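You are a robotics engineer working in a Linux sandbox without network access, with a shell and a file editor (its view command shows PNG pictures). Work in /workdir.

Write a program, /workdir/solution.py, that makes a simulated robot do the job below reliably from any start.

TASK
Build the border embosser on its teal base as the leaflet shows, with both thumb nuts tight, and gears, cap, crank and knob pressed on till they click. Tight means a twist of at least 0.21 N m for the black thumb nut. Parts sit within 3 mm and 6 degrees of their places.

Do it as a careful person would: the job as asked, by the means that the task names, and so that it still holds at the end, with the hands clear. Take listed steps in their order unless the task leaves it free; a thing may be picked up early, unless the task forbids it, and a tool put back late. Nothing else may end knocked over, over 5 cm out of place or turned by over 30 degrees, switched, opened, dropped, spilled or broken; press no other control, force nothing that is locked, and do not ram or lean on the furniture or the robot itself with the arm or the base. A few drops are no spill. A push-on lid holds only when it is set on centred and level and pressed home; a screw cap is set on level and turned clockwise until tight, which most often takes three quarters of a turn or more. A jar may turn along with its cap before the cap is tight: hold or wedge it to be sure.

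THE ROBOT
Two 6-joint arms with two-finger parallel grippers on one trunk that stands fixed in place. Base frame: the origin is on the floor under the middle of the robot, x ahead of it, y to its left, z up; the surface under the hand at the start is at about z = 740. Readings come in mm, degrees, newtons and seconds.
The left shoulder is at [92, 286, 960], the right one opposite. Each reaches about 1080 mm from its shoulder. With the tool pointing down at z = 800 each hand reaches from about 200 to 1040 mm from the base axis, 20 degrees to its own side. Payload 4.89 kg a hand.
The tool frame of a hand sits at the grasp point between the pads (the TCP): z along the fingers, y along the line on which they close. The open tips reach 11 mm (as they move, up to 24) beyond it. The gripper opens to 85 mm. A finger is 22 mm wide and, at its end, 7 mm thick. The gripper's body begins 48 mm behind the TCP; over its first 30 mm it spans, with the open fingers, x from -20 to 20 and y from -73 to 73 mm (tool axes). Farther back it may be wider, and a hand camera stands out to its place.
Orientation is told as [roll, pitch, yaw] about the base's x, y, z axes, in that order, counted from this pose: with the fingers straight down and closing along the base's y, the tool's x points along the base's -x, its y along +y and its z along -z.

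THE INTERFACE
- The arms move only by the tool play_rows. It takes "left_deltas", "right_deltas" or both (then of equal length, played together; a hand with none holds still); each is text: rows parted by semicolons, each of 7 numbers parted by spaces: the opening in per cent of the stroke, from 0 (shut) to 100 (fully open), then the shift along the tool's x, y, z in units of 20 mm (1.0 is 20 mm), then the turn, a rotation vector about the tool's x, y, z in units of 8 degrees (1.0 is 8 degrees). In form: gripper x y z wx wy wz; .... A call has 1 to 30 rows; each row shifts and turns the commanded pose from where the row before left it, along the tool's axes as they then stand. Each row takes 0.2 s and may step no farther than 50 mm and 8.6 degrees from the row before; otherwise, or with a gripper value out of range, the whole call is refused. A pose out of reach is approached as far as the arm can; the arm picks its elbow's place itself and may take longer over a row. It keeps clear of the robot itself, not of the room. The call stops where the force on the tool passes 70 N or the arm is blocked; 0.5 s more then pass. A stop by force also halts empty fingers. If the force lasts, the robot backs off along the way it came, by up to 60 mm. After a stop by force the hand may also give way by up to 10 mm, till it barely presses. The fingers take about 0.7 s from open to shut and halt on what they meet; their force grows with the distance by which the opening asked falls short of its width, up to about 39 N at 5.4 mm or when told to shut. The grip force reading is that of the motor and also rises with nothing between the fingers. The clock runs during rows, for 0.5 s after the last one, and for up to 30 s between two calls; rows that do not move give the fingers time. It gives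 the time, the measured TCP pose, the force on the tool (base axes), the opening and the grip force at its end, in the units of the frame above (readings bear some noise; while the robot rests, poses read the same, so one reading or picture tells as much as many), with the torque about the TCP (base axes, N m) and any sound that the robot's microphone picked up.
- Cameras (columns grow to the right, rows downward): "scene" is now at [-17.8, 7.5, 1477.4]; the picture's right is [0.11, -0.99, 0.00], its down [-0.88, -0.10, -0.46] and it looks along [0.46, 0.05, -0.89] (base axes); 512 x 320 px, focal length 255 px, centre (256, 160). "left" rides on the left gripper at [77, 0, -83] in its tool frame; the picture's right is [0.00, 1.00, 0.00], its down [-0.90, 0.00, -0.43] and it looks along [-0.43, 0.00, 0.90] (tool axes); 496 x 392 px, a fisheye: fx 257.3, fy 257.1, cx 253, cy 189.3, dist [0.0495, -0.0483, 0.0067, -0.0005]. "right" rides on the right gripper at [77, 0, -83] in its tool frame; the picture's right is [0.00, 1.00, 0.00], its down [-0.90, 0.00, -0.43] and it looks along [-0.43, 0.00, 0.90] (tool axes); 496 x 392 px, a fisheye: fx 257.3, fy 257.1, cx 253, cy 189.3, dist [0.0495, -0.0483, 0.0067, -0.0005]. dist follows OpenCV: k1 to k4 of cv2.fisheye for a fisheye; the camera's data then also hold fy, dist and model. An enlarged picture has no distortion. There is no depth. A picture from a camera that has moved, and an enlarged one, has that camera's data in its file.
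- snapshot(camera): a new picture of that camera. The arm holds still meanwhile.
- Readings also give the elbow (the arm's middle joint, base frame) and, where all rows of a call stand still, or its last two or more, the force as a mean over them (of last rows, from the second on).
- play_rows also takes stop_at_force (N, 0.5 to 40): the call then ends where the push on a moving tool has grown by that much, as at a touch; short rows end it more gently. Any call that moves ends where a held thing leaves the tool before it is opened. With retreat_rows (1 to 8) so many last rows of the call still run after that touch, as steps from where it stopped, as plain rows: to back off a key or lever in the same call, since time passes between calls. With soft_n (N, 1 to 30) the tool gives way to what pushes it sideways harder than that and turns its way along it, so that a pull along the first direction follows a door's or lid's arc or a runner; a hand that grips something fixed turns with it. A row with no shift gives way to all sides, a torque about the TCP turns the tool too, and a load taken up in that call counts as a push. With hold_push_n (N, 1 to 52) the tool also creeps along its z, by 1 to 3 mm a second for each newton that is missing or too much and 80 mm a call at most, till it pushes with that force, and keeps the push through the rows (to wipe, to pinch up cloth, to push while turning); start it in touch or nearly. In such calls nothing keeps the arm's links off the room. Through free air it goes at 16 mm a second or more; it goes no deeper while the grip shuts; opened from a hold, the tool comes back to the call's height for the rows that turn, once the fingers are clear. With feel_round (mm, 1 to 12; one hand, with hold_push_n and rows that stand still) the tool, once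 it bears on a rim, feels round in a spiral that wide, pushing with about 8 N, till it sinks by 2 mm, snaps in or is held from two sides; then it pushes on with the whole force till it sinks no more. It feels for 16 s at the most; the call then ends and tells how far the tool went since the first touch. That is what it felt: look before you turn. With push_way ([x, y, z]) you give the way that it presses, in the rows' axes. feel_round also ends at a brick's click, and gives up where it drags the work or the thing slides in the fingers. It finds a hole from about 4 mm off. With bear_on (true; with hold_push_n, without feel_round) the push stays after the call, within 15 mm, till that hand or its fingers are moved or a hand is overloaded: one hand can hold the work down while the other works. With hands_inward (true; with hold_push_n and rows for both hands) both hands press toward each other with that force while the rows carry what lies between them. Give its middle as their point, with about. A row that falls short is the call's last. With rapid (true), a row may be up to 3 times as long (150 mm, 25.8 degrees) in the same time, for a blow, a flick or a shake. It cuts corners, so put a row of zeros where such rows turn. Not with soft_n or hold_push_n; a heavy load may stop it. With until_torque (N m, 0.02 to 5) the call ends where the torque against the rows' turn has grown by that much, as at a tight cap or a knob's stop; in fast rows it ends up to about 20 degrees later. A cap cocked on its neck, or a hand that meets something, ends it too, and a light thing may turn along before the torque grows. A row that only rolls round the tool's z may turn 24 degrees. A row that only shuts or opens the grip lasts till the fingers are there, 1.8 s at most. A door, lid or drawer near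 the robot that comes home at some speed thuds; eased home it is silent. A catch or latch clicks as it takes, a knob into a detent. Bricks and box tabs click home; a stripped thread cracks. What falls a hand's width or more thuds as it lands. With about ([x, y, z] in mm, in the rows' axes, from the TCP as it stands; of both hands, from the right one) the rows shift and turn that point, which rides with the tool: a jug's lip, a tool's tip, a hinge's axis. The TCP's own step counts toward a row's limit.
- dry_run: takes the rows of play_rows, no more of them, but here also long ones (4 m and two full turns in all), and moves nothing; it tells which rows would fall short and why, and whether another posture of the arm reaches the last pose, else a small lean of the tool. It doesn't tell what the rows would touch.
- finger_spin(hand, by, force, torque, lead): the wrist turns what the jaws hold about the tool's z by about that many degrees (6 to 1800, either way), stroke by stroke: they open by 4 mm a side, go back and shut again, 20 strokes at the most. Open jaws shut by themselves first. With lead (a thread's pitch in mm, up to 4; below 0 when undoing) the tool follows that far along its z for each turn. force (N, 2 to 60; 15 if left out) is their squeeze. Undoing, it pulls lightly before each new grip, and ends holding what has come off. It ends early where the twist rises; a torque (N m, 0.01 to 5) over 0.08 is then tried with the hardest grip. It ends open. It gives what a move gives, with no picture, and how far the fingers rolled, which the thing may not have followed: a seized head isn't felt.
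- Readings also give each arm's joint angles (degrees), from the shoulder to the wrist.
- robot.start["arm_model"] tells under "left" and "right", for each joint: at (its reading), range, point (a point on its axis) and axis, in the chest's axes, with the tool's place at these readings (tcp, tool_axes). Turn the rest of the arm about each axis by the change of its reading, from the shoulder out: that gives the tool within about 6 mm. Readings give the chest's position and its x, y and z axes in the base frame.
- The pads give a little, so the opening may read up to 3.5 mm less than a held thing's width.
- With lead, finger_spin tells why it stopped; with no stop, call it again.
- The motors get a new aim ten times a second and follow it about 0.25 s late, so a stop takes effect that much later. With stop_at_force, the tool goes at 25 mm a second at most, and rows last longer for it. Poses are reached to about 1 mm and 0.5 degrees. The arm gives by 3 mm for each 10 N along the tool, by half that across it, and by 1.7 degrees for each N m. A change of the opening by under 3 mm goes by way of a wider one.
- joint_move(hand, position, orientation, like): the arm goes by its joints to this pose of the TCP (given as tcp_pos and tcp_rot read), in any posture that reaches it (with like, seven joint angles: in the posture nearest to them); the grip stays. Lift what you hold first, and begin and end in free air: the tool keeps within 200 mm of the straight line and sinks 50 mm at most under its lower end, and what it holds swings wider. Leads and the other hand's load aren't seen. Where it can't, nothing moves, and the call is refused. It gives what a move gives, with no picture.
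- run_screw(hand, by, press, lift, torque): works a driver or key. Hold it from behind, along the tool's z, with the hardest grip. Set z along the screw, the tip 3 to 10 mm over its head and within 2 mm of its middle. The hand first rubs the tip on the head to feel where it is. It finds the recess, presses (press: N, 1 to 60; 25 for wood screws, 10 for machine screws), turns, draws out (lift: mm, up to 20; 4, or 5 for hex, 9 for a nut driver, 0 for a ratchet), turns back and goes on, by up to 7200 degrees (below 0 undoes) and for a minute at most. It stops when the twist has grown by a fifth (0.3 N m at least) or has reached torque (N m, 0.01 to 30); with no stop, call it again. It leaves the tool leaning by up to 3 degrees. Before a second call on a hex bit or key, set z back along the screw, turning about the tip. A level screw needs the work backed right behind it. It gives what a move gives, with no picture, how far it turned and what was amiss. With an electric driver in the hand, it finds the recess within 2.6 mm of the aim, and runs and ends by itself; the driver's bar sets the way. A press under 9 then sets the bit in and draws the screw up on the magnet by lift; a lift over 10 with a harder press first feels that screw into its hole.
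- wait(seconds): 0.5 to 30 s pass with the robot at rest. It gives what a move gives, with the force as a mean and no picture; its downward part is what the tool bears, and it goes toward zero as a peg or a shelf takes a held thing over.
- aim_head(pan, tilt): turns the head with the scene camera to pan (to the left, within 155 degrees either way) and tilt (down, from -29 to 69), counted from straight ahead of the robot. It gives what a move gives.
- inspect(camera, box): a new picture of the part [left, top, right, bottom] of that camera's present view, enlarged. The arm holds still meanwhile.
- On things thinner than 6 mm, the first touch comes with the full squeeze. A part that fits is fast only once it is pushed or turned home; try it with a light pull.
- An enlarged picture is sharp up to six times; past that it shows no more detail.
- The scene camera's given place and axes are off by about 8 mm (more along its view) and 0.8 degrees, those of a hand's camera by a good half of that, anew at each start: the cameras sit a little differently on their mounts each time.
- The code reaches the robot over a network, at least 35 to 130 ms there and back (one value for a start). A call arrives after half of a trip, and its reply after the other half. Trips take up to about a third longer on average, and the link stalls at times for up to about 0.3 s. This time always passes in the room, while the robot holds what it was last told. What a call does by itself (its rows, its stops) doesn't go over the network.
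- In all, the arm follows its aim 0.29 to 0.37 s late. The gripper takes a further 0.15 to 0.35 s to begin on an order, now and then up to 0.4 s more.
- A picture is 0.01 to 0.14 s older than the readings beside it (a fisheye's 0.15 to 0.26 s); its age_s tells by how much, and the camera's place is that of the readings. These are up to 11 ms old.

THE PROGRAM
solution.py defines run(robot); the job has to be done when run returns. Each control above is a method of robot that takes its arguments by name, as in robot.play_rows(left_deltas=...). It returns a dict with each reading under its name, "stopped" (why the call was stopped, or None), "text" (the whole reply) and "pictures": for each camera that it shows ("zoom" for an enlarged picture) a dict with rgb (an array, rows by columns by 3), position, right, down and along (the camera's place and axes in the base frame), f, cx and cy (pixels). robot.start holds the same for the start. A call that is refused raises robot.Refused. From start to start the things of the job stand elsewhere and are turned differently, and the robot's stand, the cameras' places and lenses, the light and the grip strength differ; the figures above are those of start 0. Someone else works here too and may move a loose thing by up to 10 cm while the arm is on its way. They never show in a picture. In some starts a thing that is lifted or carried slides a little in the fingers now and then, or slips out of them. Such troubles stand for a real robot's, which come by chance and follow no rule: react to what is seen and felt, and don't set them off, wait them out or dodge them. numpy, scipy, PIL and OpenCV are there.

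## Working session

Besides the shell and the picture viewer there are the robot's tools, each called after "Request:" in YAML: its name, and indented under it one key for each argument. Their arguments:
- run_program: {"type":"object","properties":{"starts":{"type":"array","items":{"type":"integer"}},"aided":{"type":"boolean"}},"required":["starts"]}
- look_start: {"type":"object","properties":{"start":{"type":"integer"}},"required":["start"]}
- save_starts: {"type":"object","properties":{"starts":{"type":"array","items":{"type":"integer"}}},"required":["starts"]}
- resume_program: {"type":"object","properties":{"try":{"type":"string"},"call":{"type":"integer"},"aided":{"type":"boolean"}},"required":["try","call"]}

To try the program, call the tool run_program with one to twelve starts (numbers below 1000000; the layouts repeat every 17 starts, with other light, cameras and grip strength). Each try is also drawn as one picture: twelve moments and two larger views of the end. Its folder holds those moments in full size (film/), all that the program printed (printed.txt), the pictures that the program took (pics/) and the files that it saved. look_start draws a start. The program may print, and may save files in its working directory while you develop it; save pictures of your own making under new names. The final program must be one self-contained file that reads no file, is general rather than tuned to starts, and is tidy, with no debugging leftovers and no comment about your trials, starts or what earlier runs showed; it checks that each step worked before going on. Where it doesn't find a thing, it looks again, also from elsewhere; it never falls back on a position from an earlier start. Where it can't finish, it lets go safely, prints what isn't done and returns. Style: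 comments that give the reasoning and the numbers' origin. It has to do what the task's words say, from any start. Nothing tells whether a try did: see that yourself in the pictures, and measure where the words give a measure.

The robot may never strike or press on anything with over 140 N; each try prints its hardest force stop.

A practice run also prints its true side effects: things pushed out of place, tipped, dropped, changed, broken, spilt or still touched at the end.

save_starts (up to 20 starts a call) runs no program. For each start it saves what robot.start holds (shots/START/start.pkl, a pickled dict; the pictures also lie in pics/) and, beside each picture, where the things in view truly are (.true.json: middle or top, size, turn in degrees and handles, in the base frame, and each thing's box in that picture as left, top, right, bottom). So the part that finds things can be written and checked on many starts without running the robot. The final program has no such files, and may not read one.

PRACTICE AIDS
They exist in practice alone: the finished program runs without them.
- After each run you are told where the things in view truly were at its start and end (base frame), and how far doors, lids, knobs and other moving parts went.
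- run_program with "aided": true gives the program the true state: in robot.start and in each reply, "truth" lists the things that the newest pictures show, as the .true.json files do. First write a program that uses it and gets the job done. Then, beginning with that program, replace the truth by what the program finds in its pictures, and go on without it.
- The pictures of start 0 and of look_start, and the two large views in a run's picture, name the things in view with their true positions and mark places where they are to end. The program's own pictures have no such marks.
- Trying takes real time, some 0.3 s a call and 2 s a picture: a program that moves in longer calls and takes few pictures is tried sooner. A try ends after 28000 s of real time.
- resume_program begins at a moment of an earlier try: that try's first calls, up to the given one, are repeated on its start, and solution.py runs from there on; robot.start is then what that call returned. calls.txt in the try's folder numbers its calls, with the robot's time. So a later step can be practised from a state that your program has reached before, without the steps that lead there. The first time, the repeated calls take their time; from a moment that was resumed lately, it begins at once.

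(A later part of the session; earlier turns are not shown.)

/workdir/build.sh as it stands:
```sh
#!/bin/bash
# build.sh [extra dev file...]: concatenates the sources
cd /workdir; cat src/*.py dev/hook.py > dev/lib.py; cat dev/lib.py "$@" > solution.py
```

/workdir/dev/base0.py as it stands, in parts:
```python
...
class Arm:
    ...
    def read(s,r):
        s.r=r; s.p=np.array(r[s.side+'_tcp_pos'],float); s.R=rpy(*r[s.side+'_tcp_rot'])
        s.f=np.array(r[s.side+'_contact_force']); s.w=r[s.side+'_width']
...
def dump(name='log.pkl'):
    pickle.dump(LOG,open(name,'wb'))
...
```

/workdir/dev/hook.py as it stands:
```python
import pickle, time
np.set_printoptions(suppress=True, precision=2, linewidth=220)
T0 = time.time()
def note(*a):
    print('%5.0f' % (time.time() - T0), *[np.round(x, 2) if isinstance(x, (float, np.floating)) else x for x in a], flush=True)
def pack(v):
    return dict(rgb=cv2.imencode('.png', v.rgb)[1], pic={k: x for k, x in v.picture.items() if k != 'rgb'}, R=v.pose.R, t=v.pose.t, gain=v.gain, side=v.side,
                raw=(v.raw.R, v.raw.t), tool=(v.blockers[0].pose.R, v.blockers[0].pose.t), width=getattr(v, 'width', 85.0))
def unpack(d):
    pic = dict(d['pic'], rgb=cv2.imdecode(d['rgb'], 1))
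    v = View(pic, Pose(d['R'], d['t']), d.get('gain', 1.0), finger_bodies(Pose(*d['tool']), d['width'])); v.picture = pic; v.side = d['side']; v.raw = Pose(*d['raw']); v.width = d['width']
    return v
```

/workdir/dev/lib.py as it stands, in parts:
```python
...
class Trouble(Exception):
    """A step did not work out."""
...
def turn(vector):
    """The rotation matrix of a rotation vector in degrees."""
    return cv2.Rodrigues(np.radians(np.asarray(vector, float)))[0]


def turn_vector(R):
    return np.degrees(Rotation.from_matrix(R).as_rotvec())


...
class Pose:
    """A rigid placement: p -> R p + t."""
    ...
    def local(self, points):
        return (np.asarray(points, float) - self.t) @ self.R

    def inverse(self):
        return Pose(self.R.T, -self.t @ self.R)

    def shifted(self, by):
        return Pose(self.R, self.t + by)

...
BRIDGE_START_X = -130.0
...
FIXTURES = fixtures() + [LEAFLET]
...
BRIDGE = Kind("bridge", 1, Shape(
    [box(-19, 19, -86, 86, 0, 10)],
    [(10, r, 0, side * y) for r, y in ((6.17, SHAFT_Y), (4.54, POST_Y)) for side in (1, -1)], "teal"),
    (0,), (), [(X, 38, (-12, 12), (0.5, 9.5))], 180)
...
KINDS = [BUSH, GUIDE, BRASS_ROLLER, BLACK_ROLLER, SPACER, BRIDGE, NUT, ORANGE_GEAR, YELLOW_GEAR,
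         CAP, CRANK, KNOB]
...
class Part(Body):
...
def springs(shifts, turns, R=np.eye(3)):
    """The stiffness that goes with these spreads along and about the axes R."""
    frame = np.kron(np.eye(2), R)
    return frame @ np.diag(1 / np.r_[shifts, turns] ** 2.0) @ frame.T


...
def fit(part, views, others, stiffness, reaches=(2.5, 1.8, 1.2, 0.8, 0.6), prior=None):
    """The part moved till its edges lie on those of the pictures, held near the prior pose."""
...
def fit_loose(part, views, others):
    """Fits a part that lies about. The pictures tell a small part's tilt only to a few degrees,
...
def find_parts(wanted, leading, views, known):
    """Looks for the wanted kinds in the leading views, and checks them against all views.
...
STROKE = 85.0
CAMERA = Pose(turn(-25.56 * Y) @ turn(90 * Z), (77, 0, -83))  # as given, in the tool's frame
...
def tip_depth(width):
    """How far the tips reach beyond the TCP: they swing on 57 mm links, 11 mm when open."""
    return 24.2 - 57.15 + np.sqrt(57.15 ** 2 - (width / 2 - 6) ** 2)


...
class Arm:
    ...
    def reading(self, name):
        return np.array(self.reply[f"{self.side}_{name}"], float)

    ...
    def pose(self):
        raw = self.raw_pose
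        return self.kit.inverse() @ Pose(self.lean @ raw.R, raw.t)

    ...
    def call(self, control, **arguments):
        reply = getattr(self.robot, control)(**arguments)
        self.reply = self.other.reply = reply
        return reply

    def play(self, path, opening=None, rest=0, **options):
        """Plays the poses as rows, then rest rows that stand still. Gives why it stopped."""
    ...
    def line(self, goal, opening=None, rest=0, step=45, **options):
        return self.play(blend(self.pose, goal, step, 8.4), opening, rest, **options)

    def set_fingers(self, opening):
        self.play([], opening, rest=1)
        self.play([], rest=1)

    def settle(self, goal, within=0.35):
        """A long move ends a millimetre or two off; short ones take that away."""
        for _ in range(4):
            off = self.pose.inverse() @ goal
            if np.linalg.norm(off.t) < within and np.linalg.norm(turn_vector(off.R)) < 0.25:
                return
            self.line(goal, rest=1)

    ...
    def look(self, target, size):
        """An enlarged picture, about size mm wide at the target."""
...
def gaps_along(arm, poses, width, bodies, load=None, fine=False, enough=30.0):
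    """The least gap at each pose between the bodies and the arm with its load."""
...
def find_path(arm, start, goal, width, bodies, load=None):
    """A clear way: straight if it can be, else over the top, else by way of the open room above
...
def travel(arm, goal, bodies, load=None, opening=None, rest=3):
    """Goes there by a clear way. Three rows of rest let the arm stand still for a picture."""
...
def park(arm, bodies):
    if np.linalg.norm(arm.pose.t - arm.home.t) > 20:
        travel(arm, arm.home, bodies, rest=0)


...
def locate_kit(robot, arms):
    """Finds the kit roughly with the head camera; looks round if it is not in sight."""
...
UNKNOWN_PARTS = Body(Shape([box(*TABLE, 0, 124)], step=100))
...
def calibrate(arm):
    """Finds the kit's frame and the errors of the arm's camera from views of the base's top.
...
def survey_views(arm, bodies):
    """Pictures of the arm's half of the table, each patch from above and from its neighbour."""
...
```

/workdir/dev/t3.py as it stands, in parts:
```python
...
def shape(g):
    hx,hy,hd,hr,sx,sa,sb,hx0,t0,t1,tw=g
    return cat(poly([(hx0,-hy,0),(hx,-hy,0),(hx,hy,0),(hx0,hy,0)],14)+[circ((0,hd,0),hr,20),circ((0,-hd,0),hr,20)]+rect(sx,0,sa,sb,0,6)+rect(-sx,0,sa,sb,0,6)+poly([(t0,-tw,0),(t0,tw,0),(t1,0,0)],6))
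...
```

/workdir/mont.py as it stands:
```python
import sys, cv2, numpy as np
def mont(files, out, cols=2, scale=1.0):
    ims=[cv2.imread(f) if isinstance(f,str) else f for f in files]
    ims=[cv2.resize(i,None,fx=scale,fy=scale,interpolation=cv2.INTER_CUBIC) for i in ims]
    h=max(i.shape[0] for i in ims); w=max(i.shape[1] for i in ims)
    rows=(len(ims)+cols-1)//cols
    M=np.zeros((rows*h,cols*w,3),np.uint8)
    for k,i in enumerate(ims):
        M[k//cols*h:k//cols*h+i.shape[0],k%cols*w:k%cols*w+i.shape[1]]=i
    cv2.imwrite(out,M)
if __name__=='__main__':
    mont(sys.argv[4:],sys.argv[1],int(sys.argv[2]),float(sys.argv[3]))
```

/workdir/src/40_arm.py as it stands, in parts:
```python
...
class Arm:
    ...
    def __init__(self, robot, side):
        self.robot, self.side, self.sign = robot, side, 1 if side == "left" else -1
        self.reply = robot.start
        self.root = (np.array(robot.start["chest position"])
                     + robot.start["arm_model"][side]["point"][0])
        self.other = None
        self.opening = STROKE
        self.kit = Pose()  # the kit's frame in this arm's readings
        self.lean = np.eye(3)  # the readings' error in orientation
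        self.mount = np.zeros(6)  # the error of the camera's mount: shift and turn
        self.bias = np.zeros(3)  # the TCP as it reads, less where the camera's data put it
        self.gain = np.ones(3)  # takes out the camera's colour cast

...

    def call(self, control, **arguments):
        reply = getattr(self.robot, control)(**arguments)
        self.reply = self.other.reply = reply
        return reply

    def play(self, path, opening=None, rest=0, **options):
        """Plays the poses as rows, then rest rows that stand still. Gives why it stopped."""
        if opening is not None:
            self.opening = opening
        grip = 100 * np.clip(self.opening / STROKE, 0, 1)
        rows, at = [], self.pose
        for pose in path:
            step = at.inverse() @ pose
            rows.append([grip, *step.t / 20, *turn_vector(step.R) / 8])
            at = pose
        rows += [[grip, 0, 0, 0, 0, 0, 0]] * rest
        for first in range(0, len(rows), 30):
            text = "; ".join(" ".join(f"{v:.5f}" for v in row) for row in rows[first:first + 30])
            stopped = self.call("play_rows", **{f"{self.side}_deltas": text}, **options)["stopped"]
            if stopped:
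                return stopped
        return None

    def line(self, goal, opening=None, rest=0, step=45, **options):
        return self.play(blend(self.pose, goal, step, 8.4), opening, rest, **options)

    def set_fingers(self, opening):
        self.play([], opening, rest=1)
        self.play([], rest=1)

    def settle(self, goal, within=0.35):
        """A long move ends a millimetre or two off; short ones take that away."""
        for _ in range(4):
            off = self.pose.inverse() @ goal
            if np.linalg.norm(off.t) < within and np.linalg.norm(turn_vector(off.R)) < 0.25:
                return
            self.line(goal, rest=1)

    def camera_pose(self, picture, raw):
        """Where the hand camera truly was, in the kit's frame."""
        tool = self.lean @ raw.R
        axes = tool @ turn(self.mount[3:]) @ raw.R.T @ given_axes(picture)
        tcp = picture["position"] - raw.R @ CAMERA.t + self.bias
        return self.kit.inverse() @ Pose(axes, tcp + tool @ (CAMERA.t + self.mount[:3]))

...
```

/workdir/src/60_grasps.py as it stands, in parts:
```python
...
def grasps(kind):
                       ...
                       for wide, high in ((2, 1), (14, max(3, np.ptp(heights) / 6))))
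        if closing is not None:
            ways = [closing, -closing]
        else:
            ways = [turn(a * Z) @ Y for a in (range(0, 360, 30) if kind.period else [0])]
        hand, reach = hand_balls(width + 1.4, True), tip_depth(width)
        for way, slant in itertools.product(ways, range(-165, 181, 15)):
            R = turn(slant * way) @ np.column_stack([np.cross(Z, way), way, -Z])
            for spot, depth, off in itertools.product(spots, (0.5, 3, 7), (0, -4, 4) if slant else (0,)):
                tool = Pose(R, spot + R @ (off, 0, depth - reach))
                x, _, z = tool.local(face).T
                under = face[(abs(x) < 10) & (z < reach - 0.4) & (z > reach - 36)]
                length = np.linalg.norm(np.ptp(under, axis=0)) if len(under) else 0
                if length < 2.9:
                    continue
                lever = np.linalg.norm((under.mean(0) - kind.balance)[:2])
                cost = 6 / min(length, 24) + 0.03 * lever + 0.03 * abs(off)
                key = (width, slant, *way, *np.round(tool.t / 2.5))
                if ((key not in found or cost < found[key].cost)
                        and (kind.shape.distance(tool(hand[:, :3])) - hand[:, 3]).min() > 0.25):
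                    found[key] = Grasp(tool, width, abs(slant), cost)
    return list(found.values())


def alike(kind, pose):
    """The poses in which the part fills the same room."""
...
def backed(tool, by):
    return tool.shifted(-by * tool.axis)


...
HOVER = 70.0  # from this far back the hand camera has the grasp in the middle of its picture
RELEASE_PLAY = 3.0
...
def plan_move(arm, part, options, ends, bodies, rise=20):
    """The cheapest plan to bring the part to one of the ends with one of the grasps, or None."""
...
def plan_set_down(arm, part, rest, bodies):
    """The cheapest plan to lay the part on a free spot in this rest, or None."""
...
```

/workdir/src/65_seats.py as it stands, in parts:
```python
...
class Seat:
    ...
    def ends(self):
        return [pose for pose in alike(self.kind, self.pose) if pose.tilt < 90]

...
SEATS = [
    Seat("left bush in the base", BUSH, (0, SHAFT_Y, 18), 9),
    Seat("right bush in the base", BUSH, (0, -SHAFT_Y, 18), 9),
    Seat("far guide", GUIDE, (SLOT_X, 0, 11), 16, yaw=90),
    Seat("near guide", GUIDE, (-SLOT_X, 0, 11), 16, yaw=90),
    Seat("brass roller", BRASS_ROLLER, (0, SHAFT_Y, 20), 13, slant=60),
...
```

```bash
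cd /workdir && python - <<'E'
def sub(path, a, b):
    s=open(path).read(); assert s.count(a)==1,(path,a,s.count(a)); open(path,'w').write(s.replace(a,b))
sub('src/60_grasps.py','''            for spot, depth, off in itertools.product(spots, (0.5, 3, 7), (0, -4, 4) if slant else (0,)):
''','''            choices = ((0.5, 3, 7), (0, -4, 4)) if slant % 180 else ((1.5, 2.5, 3.5), (0,))
            for spot, depth, off in itertools.product(spots, *choices):
''')
sub('src/60_grasps.py','*np.round(tool.t / 2.5))','*np.round(tool.t / (2.5 if slant % 180 else 1)))')
sub('src/65_seats.py','''        return [pose for pose in alike(self.kind, self.pose) if pose.tilt < 90]''','''        # A part drops the last bit by itself if the fingertips should land first.
        return [pose.shifted(1.5 * Z) for pose in alike(self.kind, self.pose) if pose.tilt < 90]''')
E
cat > src/70_bench.py <<'E'
# ---------------------------------------------------------------------------------------------
# Handling parts
# ---------------------------------------------------------------------------------------------

class Bench:
    """The two arms and what is known of the parts."""

    def __init__(self, robot):
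        self.robot = robot
        self.arms = left, right = Arm(robot, "left"), Arm(robot, "right")
        left.other, right.other = right, left
        self.loose, self.built = [], []

    def bodies(self, *without):
        return FIXTURES + [p for p in self.loose + self.built if p not in without]

    def get_bearings(self):
        locate_kit(self.robot, self.arms)
        bodies, views = FIXTURES + [UNKNOWN_PARTS], []
        for arm in self.arms:
            park(arm.other, bodies)
            calibrate(arm)
            views += survey_views(arm, bodies)
        self.loose = [Part(BRIDGE, Pose(t=(BRIDGE_START_X, 0, 19)))]
        wanted = [seat.kind for seat in SEATS if seat.kind is not BRIDGE]
        self.loose += find_parts(wanted, views[::2], views, self.loose)

    def examine(self, plan):
        """Looks at the part from beside the way to it and from that way."""
        arm, part = plan.arm, plan.part
        park(arm.other, self.bodies())
        hover = backed(plan.start @ plan.grasp.tool, HOVER)
        size = 2 * part.shape.reach + 70
        opening = plan.grasp.width + 2 * plan.play
        views = []
        aside = [hover.shifted(side * 110 * hover.R[:, 1] + 30 * Z) for side in (1, -1)]
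        for goal in sorted(aside, key=lambda pose: np.linalg.norm(pose.t - arm.pose.t)):
            if (gaps_along(arm, [goal], STROKE, self.bodies())[0] > 15
                    and find_path(arm, arm.pose, goal, STROKE, self.bodies()) is not None):
                travel(arm, goal, self.bodies(), opening=STROKE)
                views.append(arm.look(part.centre, size))
                break
        travel(arm, hover, self.bodies(), opening=STROKE)
        views.append(arm.look(part.centre, size))
        found = fit_loose(part, views, self.bodies(part))
        note("examined", part.kind.name, len(views), found.centre, found.centre - part.centre, found.pose.tilt, found.sharp, found.coloured)
        keep("examine", views, found)
        part.pose = found.pose

    def take(self, plan):
        """Grips the part and lifts it a little. Gives it as a body in the tool's frame."""
        arm, grasp = plan.arm, plan.grasp
        tool = plan.start @ grasp.tool
        travel(arm, backed(tool, HOVER), self.bodies(), opening=grasp.width + 2 * plan.play, rest=0)
        for back, step in ((25, 5), (5, 4), (0, 1.5)):
            stopped = arm.line(backed(tool, back), step=step, stop_at_force=4)
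            note("  down", back, tool.local(arm.pose.t), stopped)
        arm.settle(tool)
        arm.set_fingers(0)
        note("  gripped", grasp.width, arm.width, float(arm.reading("gripper_force")), tool.local(arm.pose.t), arm.force)
        load = Part(plan.part.kind, grasp.tool.inverse().shifted(-tool.local(arm.pose.t) * (1, 0, 1)))
        self.loose.remove(plan.part)
        arm.line(arm.pose.shifted(20 * Z), step=10, rest=2)
        self.check_load(arm, load)
        return load

    def check_load(self, arm, load):
        part = Part(load.kind, arm.pose @ load.pose)
        view = arm.look(part.centre, min(2 * part.shape.reach + 25, 130))
        found = fit(part, [view], self.bodies()[1:], springs((1, 0.3, 1), (0.5, 3, 0.5), arm.pose.R))
        note("  in hand", (found.centre - part.centre) @ arm.pose.R, turn_vector(found.pose.R @ part.pose.R.T) @ arm.pose.R, found.sharp, found.coloured, arm.width)
        keep("hand", [view], part)

    def let_go(self, arm, width):
        arm.set_fingers(width + 2 * RELEASE_PLAY)
        arm.line(backed(arm.pose, 20), step=10)
        arm.line(backed(arm.pose, HOVER - 20), rest=2)

    def set_down(self, plan, load):
        arm = plan.arm
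        tool = plan.end @ load.pose.inverse()
        travel(arm, tool.shifted(20 * Z), self.bodies(), load, rest=0)
        arm.line(tool.shifted(4 * Z), step=4, stop_at_force=4)
        note("  set down", arm.line(tool.shifted(-2 * Z), step=0.7, stop_at_force=2.5), arm.pose.t - tool.t)
        self.loose.append(Part(load.kind, arm.pose @ load.pose))
        self.let_go(arm, plan.grasp.width)

    def best_plan(self, seat, parts):
        plans = [plan_move(arm, part, seat.grasps, seat.ends, self.bodies(part), seat.entry + 6)
                 for part in parts for arm in self.arms]
        if any(plans):
            return min(filter(None, plans), key=lambda plan: plan.cost), True
        for rest in seat.kind.rests:
            plans = [plan_set_down(arm, part, rest, self.bodies(part))
                     for part in parts for arm in self.arms]
            if any(plans):
                return min(filter(None, plans), key=lambda plan: plan.cost), False
        raise Trouble("no grasp")

    def fetch(self, seat):
        """Brings a part to just above the seat."""
        for _ in range(4):
            plan, _ = self.best_plan(seat, [p for p in self.loose if p.kind is seat.kind])
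            self.examine(plan)
            plan, direct = self.best_plan(seat, [plan.part])
            note("plan", plan.arm.side, direct, plan.grasp.width, plan.grasp.slant, plan.grasp.tool.t[2] - tip_depth(plan.grasp.width), plan.play, plan.cost)
            park(plan.arm.other, self.bodies())
            load = self.take(plan)
            if direct:
                break
            self.set_down(plan, load)
        arm = plan.arm
        tool = plan.end.shifted(-1.5 * Z) @ load.pose.inverse()
        travel(arm, tool.shifted((seat.entry + 8) * Z), self.bodies(), load, rest=0)
        arm.settle(tool.shifted((seat.entry + 3) * Z))
        arm.play([], rest=2)
        self.check_load(arm, load)
        return plan, load, tool

    def insert(self, seat, arm, tool):
        def state(what, stopped):
            note("  " + what, arm.pose.t - tool.t, arm.force, arm.reading("torque"), stopped, arm.reply.get("sound"))
        state("above", None)
        for attempt in range(3):
            stopped = arm.line(tool.shifted(max(seat.entry - 5, 0) * Z), step=1, stop_at_force=5)
            state("entered", stopped)
            if not stopped or arm.pose.t[2] - tool.t[2] < seat.entry - 3.5:
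                break
            stopped = arm.play([], rest=3, hold_push_n=8, feel_round=3)
            state("felt", stopped); note(arm.reply["text"][:400])
            if arm.pose.t[2] - tool.t[2] < seat.entry - 3:
                break
        shift = (arm.pose.t - tool.t) * (1, 1, 0)
        if seat.entry > 20:
            state("down", arm.line(tool.shifted(shift + 12 * Z), step=4, stop_at_force=8))
        state("home", arm.line(tool.shifted(shift - 1 * Z), step=1.2, stop_at_force=6))

    def check_seat(self, seat, arm, pose):
        part = Part(seat.kind, pose)
        view = arm.look(part.centre, 2 * part.shape.reach + 40)
        found = fit(part, [view], self.bodies()[1:], springs((0.5, 0.5, 3), (1, 1, 5)))
        note("  seated", found.centre - part.centre, found.pose.tilt, found.sharp, found.coloured)
        keep("seat", [view], part)

    def build(self, seat):
        plan, load, tool = self.fetch(seat)
        self.insert(seat, plan.arm, tool)
        self.let_go(plan.arm, plan.grasp.width)
        self.check_seat(seat, plan.arm, tool @ load.pose)
        self.built.append(Part(seat.kind, seat.pose))


E
cat >> dev/hook.py <<'E'
KEPT = [0]
def keep(tag, views, part=None):
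    KEPT[0] += 1
    pickle.dump((tag, [pack(v) for v in views], part and (KINDS.index(part.kind), part.pose.R, part.pose.t)), open(f'k{KEPT[0]:03d}_{tag}.pkl', 'wb'))
class Counted:
    def __init__(s, robot, n=0): s.r, s.n, s.start, s.Refused = robot, n, robot.start, robot.Refused
    def __getattr__(s, k):
        f = getattr(s.r, k)
        def g(**a):
            s.n += 1; return f(**a)
        return g
def save_state(b, k):
    P = lambda L: [(KINDS.index(p.kind), p.pose.R, p.pose.t) for p in L]
    pickle.dump(dict(k=k, n=b.robot.n, start={x: b.robot.start[x] for x in ('arm_model', 'chest position', 'pictures')}, loose=P(b.loose), built=P(b.built),
        arms=[(a.kit.R, a.kit.t, a.lean, a.mount, a.bias, a.gain, a.opening) for a in b.arms]), open(f'state{k}.pkl', 'wb'))
    note('=== step', k, SEATS[k].name if k < len(SEATS) else 'end', 'after call', b.robot.n)
def load_state(robot, path):
    S = pickle.load(open(path, 'rb')); r = Counted(robot, S['n']); r.start = dict(robot.start, **S['start']); b = Bench(r)
    P = lambda L: [Part(KINDS[i], Pose(R, t)) for i, R, t in L]
    b.loose, b.built = P(S['loose']), P(S['built'])
    for a, (R, t, a.lean, a.mount, a.bias, a.gain, a.opening) in zip(b.arms, S['arms']): a.kit = Pose(R, t)
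    return b, S['k']
E
sed -i 's/    for a, (R, t, a.lean, a.mount, a.bias, a.gain, a.opening) in zip(b.arms, S\[.arms.\]): a.kit = Pose(R, t)/    for a, s in zip(b.arms, S["arms"]): R, t, a.lean, a.mount, a.bias, a.gain, a.opening = s; a.kit = Pose(R, t)/' dev/hook.py
cat > dev/r1.py <<'E'
def run(robot):
    import traceback
    try:
        b = Bench(Counted(robot)); b.get_bearings()
        for k in range(11):
            save_state(b, k); b.build(SEATS[k])
        save_state(b, 11)
    except Exception: print(traceback.format_exc())
    print(' ' * 2500)
E
./build.sh dev/r1.py; python -c "import solution"
```

```text
(no output)
```

Request:
run_program:
  starts: [18]

```text
start 18: the program ran to its end; ended at 613 s after 396 calls; force stops 0; side effects: none; picture: runs/011_start18/film.png
truly, at the start (base frame, mm): bronze bush middle [321.0, 59.0, 747.0], turned 120.0 degrees; bronze bush middle [605.0, -373.0, 747.0], turned -179.0 degrees; bronze bush middle [491.0, 96.0, 758.0], turned -90.0 degrees; bronze bush middle [509.0, -347.0, 748.0], turned -96.0 degrees; brass pattern roller middle [321.0, 278.0, 795.0], turned -16.0 degrees; black pressure roller middle [417.0, -333.0, 802.0], turned -12.0 degrees; white strip guide middle [613.0, 329.0, 764.0], turned -61.0 degrees; spacer tube middle [296.0, 214.0, 766.0], turned 25.0 degrees; white strip guide middle [511.0, -304.0, 775.0], turned -174.0 degrees; spacer tube middle [621.0, 24.0, 766.0], turned -80.0 degrees; teal bridge plate middle [397.0, -20.0, 764.0], turned -90.0 degrees; black thumb nut middle [378.0, 319.0, 749.0], turned -169.0 degrees; black thumb nut middle [343.0, -317.0, 760.0], turned -58.0 degrees; orange gear middle [304.0, 8.0, 748.0], turned 11.0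 degrees; yellow gear middle [506.0, 234.0, 759.0], turned 174.0 degrees; black spindle cap middle [505.0, 357.0, 746.0], turned 70.0 degrees
truly, at the end (base frame, mm): bronze bush middle [527.0, -4.0, 765.0], turned 60.0 degrees; bronze bush middle [527.0, -36.0, 765.0], turned -89.0 degrees; bronze bush middle [527.0, -4.0, 827.0], turned -37.0 degrees; bronze bush middle [527.0, -36.0, 827.0], turned 23.0 degrees; brass pattern roller middle [528.0, -4.0, 814.0], turned -45.0 degrees; black pressure roller middle [527.0, -36.0, 810.0], turned 64.0 degrees; white strip guide middle [494.0, -20.0, 782.0], turned -90.0 degrees; spacer tube middle [527.0, 51.0, 793.0], turned -10.0 degrees; white strip guide middle [560.0, -20.0, 782.0], turned -90.0 degrees; spacer tube middle [526.0, -90.0, 793.0], turned -77.0 degrees; teal bridge plate middle [527.0, -20.0, 824.0], turned -90.0 degrees; black thumb nut middle [378.0, 319.0, 749.0], turned -169.0 degrees; black thumb nut middle [343.0, -317.0, 760.0], turned -58.0 degrees; orange gear middle [304.0, 8.0, 748.0], turned 11.0 degrees; yellow gear middle [506.0, 234.0, 759.0], turned 174.0 degrees; black spindle cap middle [505.0, 357.0, 746.0], turned 70.0 degrees
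```

```bash
cd /workdir && grep -v "  down [0-9]" runs/011_start18/printed.txt | sed 's/  */ /g' | cut -c1-200 | head -120; grep "  down [0-9]" runs/011_start18/printed.txt | sed 's/  */ /g' | head -12
```

```text
 26 calibrated left 7 0.22 [526.75 -19.62 739.85] [-0.04 -0.07 0.05] [ 0.03 -3.59 2.21 0.05 -0.13 -0.04]
 62 calibrated right 7 0.2 [527.05 -20.19 739.55] [-0.21 -0.18 0.21] [ 0.09 0.59 4.58 -0.55 0.2 -0.12]
 107 === step 0 left bush in the base after call 56
 129 examined bush 2 [-206.08 78.85 7.5 ] [-0.1 0.38 0.2 ] 0.05 0.97 0.89
 129 plan left True 20.8 0 9.5 5 2.39
 137 gripped 20.8 20.6 21.5 [-0.09 -0.23 -0.31] [0.1 0.1 0.1]
 139 in hand [ 0.04 0.6 -0.18] [0.05 0.16 0. ] 0.95 0.99 20.6
 150 in hand [0.49 0.07 0.24] [0.06 0.07 0. ] 0.95 0.74 20.2
 150 above [-0.13 -0.72 11.7 ] [-0.3 0.7 -0.4] [-0.03 -0.01 0.01] None None
 153 entered [-0.33 0.17 4.8 ] [ 1.7 -2.5 1. ] [-0.09 -0.14 -0.02] None None
 156 home [0.07 0.08 0.2 ] [ 2.8 -2.8 6.6] [-0.02 -0.01 -0.03] None None
 162 seated [ 0.2 0.38 -0.51] 0.24 0.96 0.77
 162 === step 1 right bush in the base after call 84
 171 examined bush 2 [ 78.34 -352.83 7.53] [-0.47 0.72 0.13] 0.06 0.96 0.87
 171 plan right True 20.8 0 9.5 5 2.46
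 181 gripped 20.8 20.2 21.4 [ 0.9 -0.64 0.82] [-0.6 -0.4 -0.1]
 184 in hand [0.62 0.1 0.18] [ 0.05 0.44 -0. ] 0.96 0.98 20.2
 196 in hand [-0.06 0.27 0.33] [ 0.1 -0.64 0. ] 0.89 0.69 20.2
 196 above [-0.64 -0.01 11.53] [-1. -0.1 -0.4] [-0.03 0.02 0.01] None None
 200 entered [-0.04 -0.01 8.33] [-0.4 2.3 0.9] [ 0.06 -0.03 0.04] stopped in row 8 (right hand): the force on the tool changed by as much as was asked; the commanded pose now lies on the row's line, a
 206 felt [-0.24 0.59 0.73] [1.3 1.1 0.4] [ 0.04 0.02 -0.02] stopped in row 3 (right hand): it sank and bears again, or is held from two sides; the commanded pose is now the measured one None
 206 clock: 184.3
left_tcp_pos: [450.8, 440.5, 1165.2]
left_tcp_rot: [0.3, 0.4, -0.4]
left_contact_force: [-0.1, -0.7, 0.1]
left_mean force: [0.01, 0.04, 0.23]
left_torque: [-0.02, 0.01, 0.01]
left_width: 27.2
left_gripper_force: 0.1
left_joint angles: [-22.7, -16.5, 0.0, 100.6, 83.9, 90.5, -23.1]
left_elbow: [-51.0, 368.4, 1366.8]
right_tcp_pos: [526.8, -36.5, 791.0]
right_tcp_rot: [0.0, 0.0, 89.9]
ri
 207 home [-0.24 0.49 0.73] [-0.9 -0. 5.2] [-0.01 0.07 -0.04] None None
 211 seated [-0.36 0.04 0.2 ] 0.32 0.96 0.77
 211 === step 2 far guide after call 116
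 219 examined guide 2 [ -15.98 -283.9 35.33] [-0.1 0.03 0.01] 0.24 0.87 0.98
 219 plan right True 11.9 0 28.83 5 1.0
 227 gripped 11.9 11.8 21.8 [ 0.82 -0.75 -0.39] [-0.4 -0.2 0.5]
 229 in hand [ 0.01 0.11 -0.34] [-0.37 0.06 -0.15] 0.87 0.71 11.8
 236 in hand [0.53 0.4 0.89] [-0.24 -0.41 0.26] 0.92 0.75 11.8
 236 above [ 0.45 1.03 18.83] [-0.3 -0.1 -0.5] [-0.01 0.02 0.01] None None
 238 entered [-0.45 0.23 11.53] [ 1.6 0. -0.1] [ 0.02 0.02 -0.04] None None
 240 home [-0.25 0.53 8.73] [ 0.6 -0.5 0.4] [ 0.01 -0.03 0.02] stopped in row 6 (right hand): the force on the tool changed by as much as was asked; the commanded pose now lies on the row's line, as f
 244 seated [-0.52 -0.91 4.95] 0.34 0.74 0.76
 244 === step 3 near guide after call 146
 249 examined guide 2 [ 85.29 349.19 24.36] [-0.14 0.07 0.11] 0.39 0.84 0.98
 249 plan left True 11.9 0 28.83 5 1.1
 257 gripped 11.9 12.1 22.0 [-0.52 0.04 0.65] [-0.5 1. -0.6]
 260 in hand [ 1.83 -0.37 2.68] [0.75 2.39 0.31] 0.86 0.94 12.1
 278 in hand [ 1.07 -0.18 1.57] [0.26 0.16 0.62] 0.81 0.78 12.1
 278 above [-0.05 0.19 19.36] [ 1.51 -4.6 -0.3 ] [-0.21 -0.06 0.04] None None
 283 entered [-0.35 0.59 13.36] [ 0.81 -5.1 3.1 ] [-0.28 -0.02 0.03] None None
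 286 home [-0.25 0.89 13.26] [ 1.1 -2.1 0.3] [-0.13 -0.02 -0.04] stopped in row 4 (left hand): the force on the tool changed by as much as was asked; the commanded pose now lies on the row's line, as 
 292 seated [-0.71 1.11 2.67] 1.54 0.76 0.87
 292 === step 4 brass roller after call 177
 302 examined brass roller 2 [-206.08 298.24 55.45] [ 0.44 0.43 -0.08] 0.1 0.87 0.91
 304 plan left True 7.7 0 83.0 5 0.87
 318 gripped 7.7 7.8 21.9 [-0.03 0.11 0.16] [ 0. -0.2 0.2]
 320 in hand [ 0.05 0.38 -0.55] [ 0.48 -0.49 0.01] 0.9 0.85 7.8
 330 in hand [ 0.24 0.27 -0.52] [ 0.58 -1.03 0.01] 0.91 0.56 7.8
 330 above [ 0.1 0.13 15.75] [-0.1 -0.1 -2.7] [ 0. -0.03 -0.02] None None
 333 entered [0.4 1.03 7.85] [ 0.1 -0.9 -2.9] [ 0.02 -0.01 -0.03] None None
 338 home [ 0.7 0.43 -1.05] [ 0.7 -1. -3.4] [-0.01 0.05 -0.02] None None
 343 seated [ 0.34 0.47 -0.11] 0.34 0.9 0.63
 343 === step 5 black roller after call 209
 353 examined black roller 2 [-109.86 -313.05 61.99] [ 0.09 0.35 -0.01] 0.19 0.93 0.98
 354 plan right True 7.7 0 76.5 5 0.92
 368 gripped 7.7 7.5 21.8 [ 0.42 0.86 -0.6 ] [-0.3 -0.7 0. ]
 371 in hand [ 0.42 -0.27 0.02] [-0.19 -0.01 -0. ] 0.92 0.96 7.5
 381 in hand [ 0.01 0.41 -0.36] [0.17 0.14 0. ] 0.91 0.98 7.5
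 381 above [ 0.27 -0.05 15.79] [-0.2 0.1 -0.4] [-0.02 -0.04 0.01] None None
 384 entered [ 0.17 -0.05 8.39] [ 0.2 -0.1 -0.8] [0.03 0.01 0.01] None None
 390 home [ 0.67 0.95 -1.01] [0.5 0.3 0.6] [0. 0.01 0.01] None None
 397 seated [ 0.59 -0.15 -0.56] 0.2 0.92 0.92
 397 === step 6 left spacer after call 240
 408 examined spacer 2 [-231.14 234. 25.93] [ 0.19 0.31 -0.01] 0.13 0.87 1.0
 410 plan left True 17.7 0 14.17 5 1.32
 425 gripped 17.7 17.3 21.8 [ 0.84 -0.24 -0.13] [-0.1 -0.4 0.7]
 427 in hand [ 0.5 0.57 -0.38] [ 0.23 0.46 -0. ] 0.94 0.97 17.3
 439 in hand [ 0.56 0.83 -0.17] [ 0.16 0.57 -0. ] 0.94 0.91 17.3
 439 above [-0.35 -0.18 77.62] [ 0.7 -0.1 0.1] [ 0.05 -0.02 0.05] None None
 444 entered [ 0.44 0.32 69.42] [ 1.1 -3.3 0.2] [-0.12 -0.02 0.02] None None
 451 down [ 0.45 -0.08 13.02] [ 0. -3.2 1.4] [-0.1 -0.01 -0.02] None None
 458 home [ 0.35 -0.18 -0.08] [0.9 0.4 4.6] [-0.03 -0.01 -0.01] None None
 465 seated [-0.05 0.82 0.01] 0.14 0.93 0.63
 465 === step 7 right spacer after call 271
 472 examined spacer 2 [94.13 44.32 25.94] [-0.25 0.41 0.06] 0.3 0.85 1.0
 474 plan left True 17.7 0 22.5 5 1.32
 486 gripped 17.7 18.0 21.7 [ 0.24 -0.39 0.42] [ 1. 0.2 -0.3]
 489 in hand [0.16 0.22 0.12] [-0.1 0.62 0. ] 0.93 0.97 18.0
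 498 in hand [ 0. 0.49 -0.02] [-0.06 0.65 0. ] 0.95 0.88 18.0
 498 above [ 0.46 0.39 77.04] [ 0.1 -0.3 -0.2] [-0.02 -0.01 -0.01] None None
 501 entered [-0.64 -0.91 69.04] [3. 1.1 1.3] [ 0.02 -0.12 -0.02] None None
 509 down [-0.64 -0.11 12.64] [ 5.1 -0.29 0.8 ] [-0.03 -0.11 -0.01] None None
 515 home [-0.44 -0.51 2.14] [ 4. 1.71 -1.7 ] [ 0.03 -0.11 0. ] stopped in row 11 (left hand): the force on the tool changed by as much as was asked; the commanded pose now lies on the row's line, as 
 523 seated [-0.57 0.02 0.04] 0.3 0.93 0.46
 523 === step 8 bridge after call 302
 529 examined bridge 2 [-130.13 -0.09 24.66] [-0.13 -0.09 0.66] 0.37 0.95 0.96
 530 plan left True 38 0 4.0 5 1.24
 538 gripped 38 38.0 21.6 [-0.01 -0.33 0.51] [-0.2 0.5 1. ]
 541 in hand [-0.06 -0.02 0.48] [ 0.09 -0.49 0.06] 0.98 0.98 38.0
 547 in hand [-0.25 0.17 0.24] [ 0.08 -0.45 0.13] 0.97 0.97 38.0
 547 above [ 0.45 -0.17 54.96] [ 0. -0.3 -2.2] [0. 0.03 0.02] None None
 548 entered [ 0.55 -0.37 45.36] [ 1. 0. -1.3] [ 0.03 0. -0.03] None None
 550 down [-0.25 -0.48 12.26] [ 0.3 0.1 -1.4] [-0.03 0. 0.01] None None
 553 home [ 1.05 -0.07 0.46] [0.2 0.1 2.7] [ 0.12 -0.03 0.04] None None
 557 seated [0.7 0.21 0.72] 0.29 0.89 0.96
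 557 === step 9 left bush in the bridge after call 333
 564 examined bush 2 [-36.04 115.79 18.55] [ 0.02 -0.05 0.22] 0.06 0.9 0.89
 566 plan left True 20.8 0 10.5 5 3.09
 573 gripped 20.8 20.6 21.5 [0.27 0.34 0.93] [-0.5 -0. 0.3]
 575 in hand [0.14 0.21 0. ] [ 0.07 -0.07 0. ] 0.97 0.9 20.6
 584 in hand [0.05 0.3 0.13] [ 0. -0. 0.] 0.96 0.99 20.6
 584 above [ 0.26 -0.12 54.25] [0.2 0.1 0. ] [ 0.01 -0.02 -0.01] None None
 589 entered [ 0.46 -0.22 45.25] [ 0.4 -0.7 0.1] [ 0.01 -0.01 -0.01] None None
 594 down [ 0.56 -0.42 12.35] [ 0.2 0.3 -0.3] [-0.01 -0.03 -0.02] None None
 600 home [0.66 0.28 0.15] [-0.5 0.6 2.1] [ 0.03 0.01 -0.04] None None
 614 seated [0.05 0.53 0.57] 0.31 0.96 0.85
 132 down 25 [ -0.71 -0.23 -25.21] None
 133 down 5 [-0.49 0.07 -4.61] None
 134 down 0 [ 0.92 -0.13 0.49] None
 174 down 25 [ -0.13 0.06 -23.98] None
 175 down 5 [-0.01 0.26 -4.98] None
 176 down 0 [-0.3 0.36 -0.68] None
 221 down 25 [ 1. 0.99 -25.29] None
 222 down 5 [-0.08 -0.86 -5.28] None
 223 down 0 [-0.21 0.45 -0.19] None
 251 down 25 [ 0.04 -0.51 -25.15] None
 252 down 5 [-0.66 1.29 -5.46] None
 253 down 0 [-0.39 -1.03 0.55] None
```

```bash
cd /workdir && cat > dev/t21.py <<'E'
from geo import *
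for side in ('left','right'):
    d=[]
    for f in sorted(glob.glob(sys.argv[1]+'/k*.pkl')):
        for v in pickle.load(open(f,'rb'))[1]:
            if v['side']==side:
                R,t=v['raw']; d.append(t+R@CAMERA.t-v['pic']['position'])
    d=np.array(d); print(side,len(d),d.mean(0),d.std(0))
E
python dev/t21.py runs/011_start18
cat > dev/r2.py <<'E'
def run(robot):
    b = Bench(Counted(robot)); a = b.arms[0]
    def go(d, n=1, rest=0, **o):
        rows = [[100, *np.array(d) / 20 / n, 0, 0, 0]] * n + [[100, 0, 0, 0, 0, 0, 0]] * rest
        a.call('play_rows', left_deltas='; '.join(' '.join(f'{v:.5f}' for v in r) for r in rows), **o)
        return np.r_[a.reading('tcp_pos'), a.reading('tcp_rot')]
    go((100, 0, 0), 3)
    for name, amp, n, rest in (('rest', 0, 1, 0), ('0.1', .1, 1, 0), ('0.4', .4, 1, 0), ('1.5', 1.5, 1, 0), ('1.5 rest', 1.5, 1, 3), ('6', 6, 1, 0), ('6 in 6', 6, 6, 0), ('30', 30, 2, 0), ('30 rest', 30, 2, 3)):
        P = np.array([go((0, 0, amp * (-1) ** k), n, rest) for k in range(16)])
        P[::2, 2] += amp
        note(name, 'sd', P.std(0), 'step sd', np.diff(P, axis=0).std(0))
        note('   x', P[:, 0] - P[:, 0].mean())
    print(' ' * 2500)
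E
./build.sh dev/r2.py
```

```text
left 31 [-0.28  0.58 -0.29] [0.19 0.14 0.16]
right 24 [0.34 0.17 0.49] [0.14 0.18 0.14]
```

Request:
resume_program:
  try: "011_start18"
  call: 1

```text
start 18: the program ran to its end; ended at 174 s after 145 calls; force stops 0; side effects: none; picture: runs/012_start18/film.png
truly, at the start (base frame, mm): bronze bush middle [321.0, 59.0, 747.0], turned 120.0 degrees; bronze bush middle [605.0, -373.0, 747.0], turned -179.0 degrees; bronze bush middle [491.0, 96.0, 758.0], turned -90.0 degrees; bronze bush middle [509.0, -347.0, 748.0], turned -96.0 degrees; brass pattern roller middle [321.0, 278.0, 795.0], turned -16.0 degrees; black pressure roller middle [417.0, -333.0, 802.0], turned -12.0 degrees; white strip guide middle [613.0, 329.0, 764.0], turned -61.0 degrees; spacer tube middle [296.0, 214.0, 766.0], turned 25.0 degrees; white strip guide middle [511.0, -304.0, 775.0], turned -174.0 degrees; spacer tube middle [621.0, 24.0, 766.0], turned -80.0 degrees; teal bridge plate middle [397.0, -20.0, 764.0], turned -90.0 degrees; black thumb nut middle [378.0, 319.0, 749.0], turned -169.0 degrees; black thumb nut middle [343.0, -317.0, 760.0], turned -58.0 degrees; orange gear middle [304.0, 8.0, 748.0], turned 11.0 degrees; yellow gear middle [506.0, 234.0, 759.0], turned 174.0 degrees; black spindle cap middle [505.0, 357.0, 746.0], turned 70.0 degrees
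truly, at the end (base frame, mm): bronze bush middle [321.0, 59.0, 747.0], turned 120.0 degrees; bronze bush middle [605.0, -373.0, 747.0], turned -179.0 degrees; bronze bush middle [491.0, 96.0, 758.0], turned -90.0 degrees; bronze bush middle [509.0, -347.0, 748.0], turned -96.0 degrees; brass pattern roller middle [321.0, 278.0, 795.0], turned -16.0 degrees; black pressure roller middle [417.0, -333.0, 802.0], turned -12.0 degrees; white strip guide middle [613.0, 329.0, 764.0], turned -61.0 degrees; spacer tube middle [296.0, 214.0, 766.0], turned 25.0 degrees; white strip guide middle [511.0, -304.0, 775.0], turned -174.0 degrees; spacer tube middle [621.0, 24.0, 766.0], turned -80.0 degrees; teal bridge plate middle [397.0, -20.0, 764.0], turned -90.0 degrees; black thumb nut middle [378.0, 319.0, 749.0], turned -169.0 degrees; black thumb nut middle [343.0, -317.0, 760.0], turned -58.0 degrees; orange gear middle [304.0, 8.0, 748.0], turned 11.0 degrees; yellow gear middle [506.0, 234.0, 759.0], turned 174.0 degrees; black spindle cap middle [505.0, 357.0, 746.0], turned 70.0 degrees
```

```bash
cd /workdir && sed 's/  */ /g' runs/012_start18/printed.txt | cut -c1-200
```

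```text
 10 rest sd [0. 0. 0. 0. 0. 0.] step sd [0. 0. 0. 0. 0. 0.]
 10 x [0. 0. 0. 0. 0. 0. 0. 0. 0. 0. 0. 0. 0. 0. 0. 0.]
 18 0.1 sd [0.09 0.08 0.55 0. 0. 0. ] step sd [0.06 0.06 0.42 0. 0. 0. ]
 18 x [ 0.22 0.22 0.02 -0.08 -0.08 -0.08 -0.08 -0.08 -0.08 -0.08 0.02 0.02 0.02 0.02 0.02 0.02]
 30 0.4 sd [0.02 0. 0.29 0. 0. 0. ] step sd [0.02 0. 0.48 0. 0. 0. ]
 30 x [-0.09 0.01 0.01 0.01 0.01 0.01 0.01 0.01 0.01 0.01 0.01 0.01 0.01 0.01 0.01 0.01]
 36 1.5 sd [0.37 0.37 0.46 0. 0. 0. ] step sd [0.44 0.35 0.52 0. 0. 0. ]
 36 x [ 0.18 0.08 0.18 0.08 -0.02 0.08 -0.02 -0.02 -0.02 -0.92 -0.92 0.48 0.18 0.18 0.18 0.28]
 44 1.5 rest sd [0.52 0.28 0.32 0. 0. 0. ] step sd [0.57 0.3 0.47 0. 0. 0. ]
 44 x [ 0.4 0.6 0.6 0.1 0.3 0.3 0.6 -0.5 -0.6 -0.7 -0.8 0.4 0.3 -0.6 -0.7 0.3]
 50 6 sd [0.34 0.36 0.46 0. 0. 0. ] step sd [0.45 0.36 0.47 0. 0. 0. ]
 50 x [-0.89 0.11 0.11 -0.19 0.01 0.21 -0.79 0.11 0.11 0.11 0.11 0.31 0.21 0.11 0.31 0.11]
 60 6 in 6 sd [0.36 0.49 0.4 0. 0. 0. ] step sd [0.47 0.59 0.53 0. 0. 0. ]
 60 x [ 0.4 0.1 0.2 -0.1 0.1 -0.2 -0. 1.1 -0.1 -0.5 -0.3 -0.3 -0.2 -0.1 -0.2 0.1]
 67 30 sd [0.57 0.55 0.52 0. 0. 0. ] step sd [0.75 0.6 0.68 0. 0. 0. ]
 67 x [-0.38 0.32 0.62 0.22 1.62 -0.38 -0.08 -0.38 -0.18 -0.58 -0.58 0.42 0.32 0.12 -0.28 -0.78]
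 76 30 rest sd [0.58 0.55 0.66 0. 0. 0. ] step sd [0.76 0.76 0.63 0. 0. 0. ]
 76 x [ 0.38 0.18 0.27 0.27 -0.62 -0.62 0.57 0.57 -0.23 -0.82 -0.43 0.18 0.38 -0.82 -0.52 1.27]
 
```

```bash
cd /workdir && tail -5 runs/011_start18/printed.txt | cut -c1-200; grep -h "commanded pose now" runs/011_start18/printed.txt | head -1 | sed 's/.*stopped in/stopped in/'; python - <<'E'
def sub(path, a, b):
    s=open(path).read(); assert s.count(a)==1,(path,a,s.count(a)); open(path,'w').write(s.replace(a,b))
s=open('src/40_arm.py').read()
i=s.index('    def settle('); j=s.index('    def camera_pose(')
s=s[:i]+s[j:]
i=s.index('    def call('); j=s.index('    def line(')
s=s[:i]+'''    def call(self, control, **arguments):
        reply = getattr(self.robot, control)(**arguments)
        self.reply = self.other.reply = reply
        self.aim = None
        return reply

    def play(self, path, opening=None, rest=0, **options):
        """Plays the poses as rows, then rest rows that stand still. Gives why it stopped."""
        if opening is not None:
            self.opening = opening
        grip = 100 * np.clip(self.opening / STROKE, 0, 1)
        rows, at = [], self.pose
        if self.aim and np.linalg.norm(self.kit.local(self.aim.t) - at.t) < 3:
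            # The hand stops at random some 0.5 mm from its aim, and rows count from the aim. So
            # the aim is kept track of, and drawn only part of the way to where the hand is.
            at = at.shifted(0.7 * (self.kit.local(self.aim.t) - at.t))
        for pose in path:
            step = at.inverse() @ pose
            rows.append([grip, *step.t / 20, *turn_vector(step.R) / 8])
            at = pose
        rows += [[grip, 0, 0, 0, 0, 0, 0]] * rest
        aim = self.kit @ at if path else self.aim
        for first in range(0, len(rows), 30):
            text = "; ".join(" ".join(f"{v:.5f}" for v in row) for row in rows[first:first + 30])
            stopped = self.call("play_rows", **{f"{self.side}_deltas": text}, **options)["stopped"]
            if stopped:
                return stopped
        if not options.keys() & {"hold_push_n", "soft_n"}:
            self.aim = aim
        return None

'''+s[j:]
s=s.replace('''        self.other = None
''','''        self.other = None
        self.aim = None  # the commanded pose in the arm's readings, if it is known
''')
open('src/40_arm.py','w').write(s)
sub('src/70_bench.py','        arm.settle(tool)\n','')
sub('src/70_bench.py','''        arm.settle(tool.shifted((seat.entry + 3) * Z))
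        arm.play([], rest=2)
''','''        arm.line(tool.shifted((seat.entry + 5) * Z), rest=2)
''')
sub('src/70_bench.py','''            note("  down", back, tool.local(arm.pose.t), stopped)
''','''            if stopped: note("  down", back, tool.local(arm.pose.t), stopped)
''')
s=open('src/65_seats.py').read().replace('11), 16, yaw','18), 9, yaw'); open('src/65_seats.py','w').write(s)
E
cat >> dev/hook.py <<'E'
def extra(reply):
    return ' | '.join(l for l in reply['text'].split('\n') if not l.startswith(('left_', 'right_', 'clock', 'chest', 'head pan')))
E
cat > dev/r2.py <<'E'
def run(robot):
    import traceback
    try:
        b, k = load_state(robot, '/workdir/runs/011_start18/state11.pkl')
        seat = SEATS[11]
        plan, load, tool = b.fetch(seat); arm = plan.arm
        def state(what):
            note(what, arm.pose.t - tool.t, round(arm.pose.yaw), arm.force, arm.reading("torque"), arm.width, arm.reading('joint angles')[-1], extra(arm.reply), 'call', b.robot.n)
        arm.line(tool.shifted(3 * Z), step=0.8, stop_at_force=4); state('touch')
        arm.play([], rest=3, hold_push_n=5); state('push')
        for i in range(3):
            p = arm.pose
            arm.play([p @ Pose(turn(10 * j * Z)) for j in range(1, 5)], hold_push_n=5); state('turn')
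        for i in range(2):
            arm.call('finger_spin', hand=arm.side, by=360, lead=1.25, torque=0.26); state('spin')
        v = arm.look(seat.pose.t + 15 * Z, 80); keep('nut', [v])
    except Exception: print(traceback.format_exc())
    print(' ' * 2500)
E
./build.sh dev/r2.py
```

```text
  657   down [-1.09  0.14 11.8 ] [-0.5 -0.9 -0.6] [-0.01  0.   -0.02] None None
  665   home [-0.09  0.44  0.5 ] [-0.1 -0.9  4.2] [ 0.05 -0.01 -0.05] None None
  671   seated [-0.04  0.11  0.36] 0.38 0.95 0.83
  671 === step 11 left thumb nut after call 396
                                                                                                                                                                                                        
stopped in row 8 (right hand): the force on the tool changed by as much as was asked; the commanded pose now lies on the row's line, as far along as the tool got None
```

Request:
resume_program:
  try: "011_start18"
  call: 396

```text
start 18: the program ran to its end; ended at 705 s after 24 calls; force stops 0; side effects: none; picture: runs/013_start18/film.png
truly, at the start (base frame, mm): bronze bush middle [321.0, 59.0, 747.0], turned 120.0 degrees; bronze bush middle [605.0, -373.0, 747.0], turned -179.0 degrees; bronze bush middle [491.0, 96.0, 758.0], turned -90.0 degrees; bronze bush middle [509.0, -347.0, 748.0], turned -96.0 degrees; brass pattern roller middle [321.0, 278.0, 795.0], turned -16.0 degrees; black pressure roller middle [417.0, -333.0, 802.0], turned -12.0 degrees; white strip guide middle [613.0, 329.0, 764.0], turned -61.0 degrees; spacer tube middle [296.0, 214.0, 766.0], turned 25.0 degrees; white strip guide middle [511.0, -304.0, 775.0], turned -174.0 degrees; spacer tube middle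 [621.0, 24.0, 766.0], turned -80.0 degrees; teal bridge plate middle [397.0, -20.0, 764.0], turned -90.0 degrees; black thumb nut middle [378.0, 319.0, 749.0], turned -169.0 degrees; black thumb nut middle [343.0, -317.0, 760.0], turned -58.0 degrees; orange gear middle [304.0, 8.0, 748.0], turned 11.0 degrees; yellow gear middle [506.0, 234.0, 759.0], turned 174.0 degrees; black spindle cap middle [505.0, 357.0, 746.0], turned 70.0 degrees
truly, at the end (base frame, mm): bronze bush middle [528.0, -4.0, 765.0], turned 61.0 degrees; bronze bush middle [527.0, -36.0, 765.0], turned -89.0 degrees; bronze bush middle [491.0, 96.0, 758.0], turned -90.0 degrees; brass pattern roller middle [528.0, -4.0, 814.0], turned -45.0 degrees; black pressure roller middle [545.0, -31.0, 815.0], turned 60.0 degrees; white strip guide middle [495.0, -20.0, 782.0], turned -90.0 degrees; spacer tube middle [528.0, 50.0, 793.0], turned -7.0 degrees; white strip guide middle [562.0, -21.0, 783.0], turned -90.0 degrees; spacer tube middle [526.0, -90.0, 793.0], turned -79.0 degrees; teal bridge plate middle [435.0, -14.0, 767.0], turned -78.0 degrees; black thumb nut middle [378.0, 319.0, 749.0], turned -169.0 degrees; black thumb nut middle [528.0, 50.0, 843.0], turned -135.0 degrees; orange gear middle [304.0, 8.0, 748.0], turned 11.0 degrees; yellow gear middle [506.0, 234.0, 759.0], turned 174.0 degrees; black spindle cap middle [505.0, 357.0, 746.0], turned 70.0 degrees; silver crank middle [545.0, -251.0, 769.0], turned -42.0 degrees
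```

```bash
cd /workdir && sed 's/  */ /g' runs/013_start18/printed.txt | cut -c1-420; diff <(head -396 runs/013_start18/calls.txt) runs/011_start18/calls.txt | head -8
```

```text
 591 examined thumb nut 2 [-183.94 -296.84 20.07] [-0.12 0.45 0. ] 0.09 0.9 1.0
 592 plan right True 28.3 0 7.82 5 1.41
 600 gripped 28.3 27.5 21.7 [ 0.75 -0.07 -0.24] [-0.1 -0.5 0.1]
 603 in hand [-0.64 -0.18 0.84] [ 0.07 -1.25 0. ] 0.93 1.0 27.5
 611 in hand [-0.61 0.24 0.33] [ 0.2 -1.8 0.01] 0.89 0.68 27.5
 617 touch [ 1.26 -0.74 12.77] -150 [-0.4 0.4 0.7] [ 0.03 0.01 -0.02] 27.5 3.5 right joints allow a turn about the tool's z of: [170.0, -170.0] | stopped in row 8 (right hand): the force on the tool changed by as much as was asked; the commanded pose now lies on the row's line, as far along as the tool got call 413
 621 push [ 1.36 -0.84 12.37] -150 [-3.6 0.7 5.2] [ 0.09 0.13 -0.01] 27.5 3.4 right joints allow a turn about the tool's z of: [170.0, -170.0] call 414
 626 turn [ 0.46 -0.44 12.27] 170 [-2.8 2.5 3.9] [0.04 0.1 0.01] 27.5 43.4 right joints allow a turn about the tool's z of: [130.0, -210.0] call 415
 631 turn [0.96 0.06 9.97] 130 [-2.7 3.1 0.6] [0.12 0.11 0. ] 27.5 83.4 right joints allow a turn about the tool's z of: [90.0, -250.0] call 416
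 638 turn [1.26 0.66 7.47] 90 [-4.3 4.4 3.2] [0.14 0.06 0.01] 27.5 123.4 right joints allow a turn about the tool's z of: [50.0, -290.0] call 417
 694 spin [ 0.96 -0.14 6.37] 90 [-0.1 0.7 -0.9] [ 0.03 -0.01 0.02] 41.7 123.5 fingers rolled: 360.0 | strokes: 3 call 418
 748 spin [0.76 0.36 5.87] 90 [-0.4 -0.3 -1.1] [ 0.01 -0.02 -0.03] 41.7 123.4 fingers rolled: 360.0 | strokes: 3 call 419
 
7,8c7,8
< 7 9.2 s inspect
< 8 11.8 s play_rows
---
> 7 9.3 s inspect
> 8 11.9 s play_rows
11,396c11,396
< 11 15.5 s inspect
```

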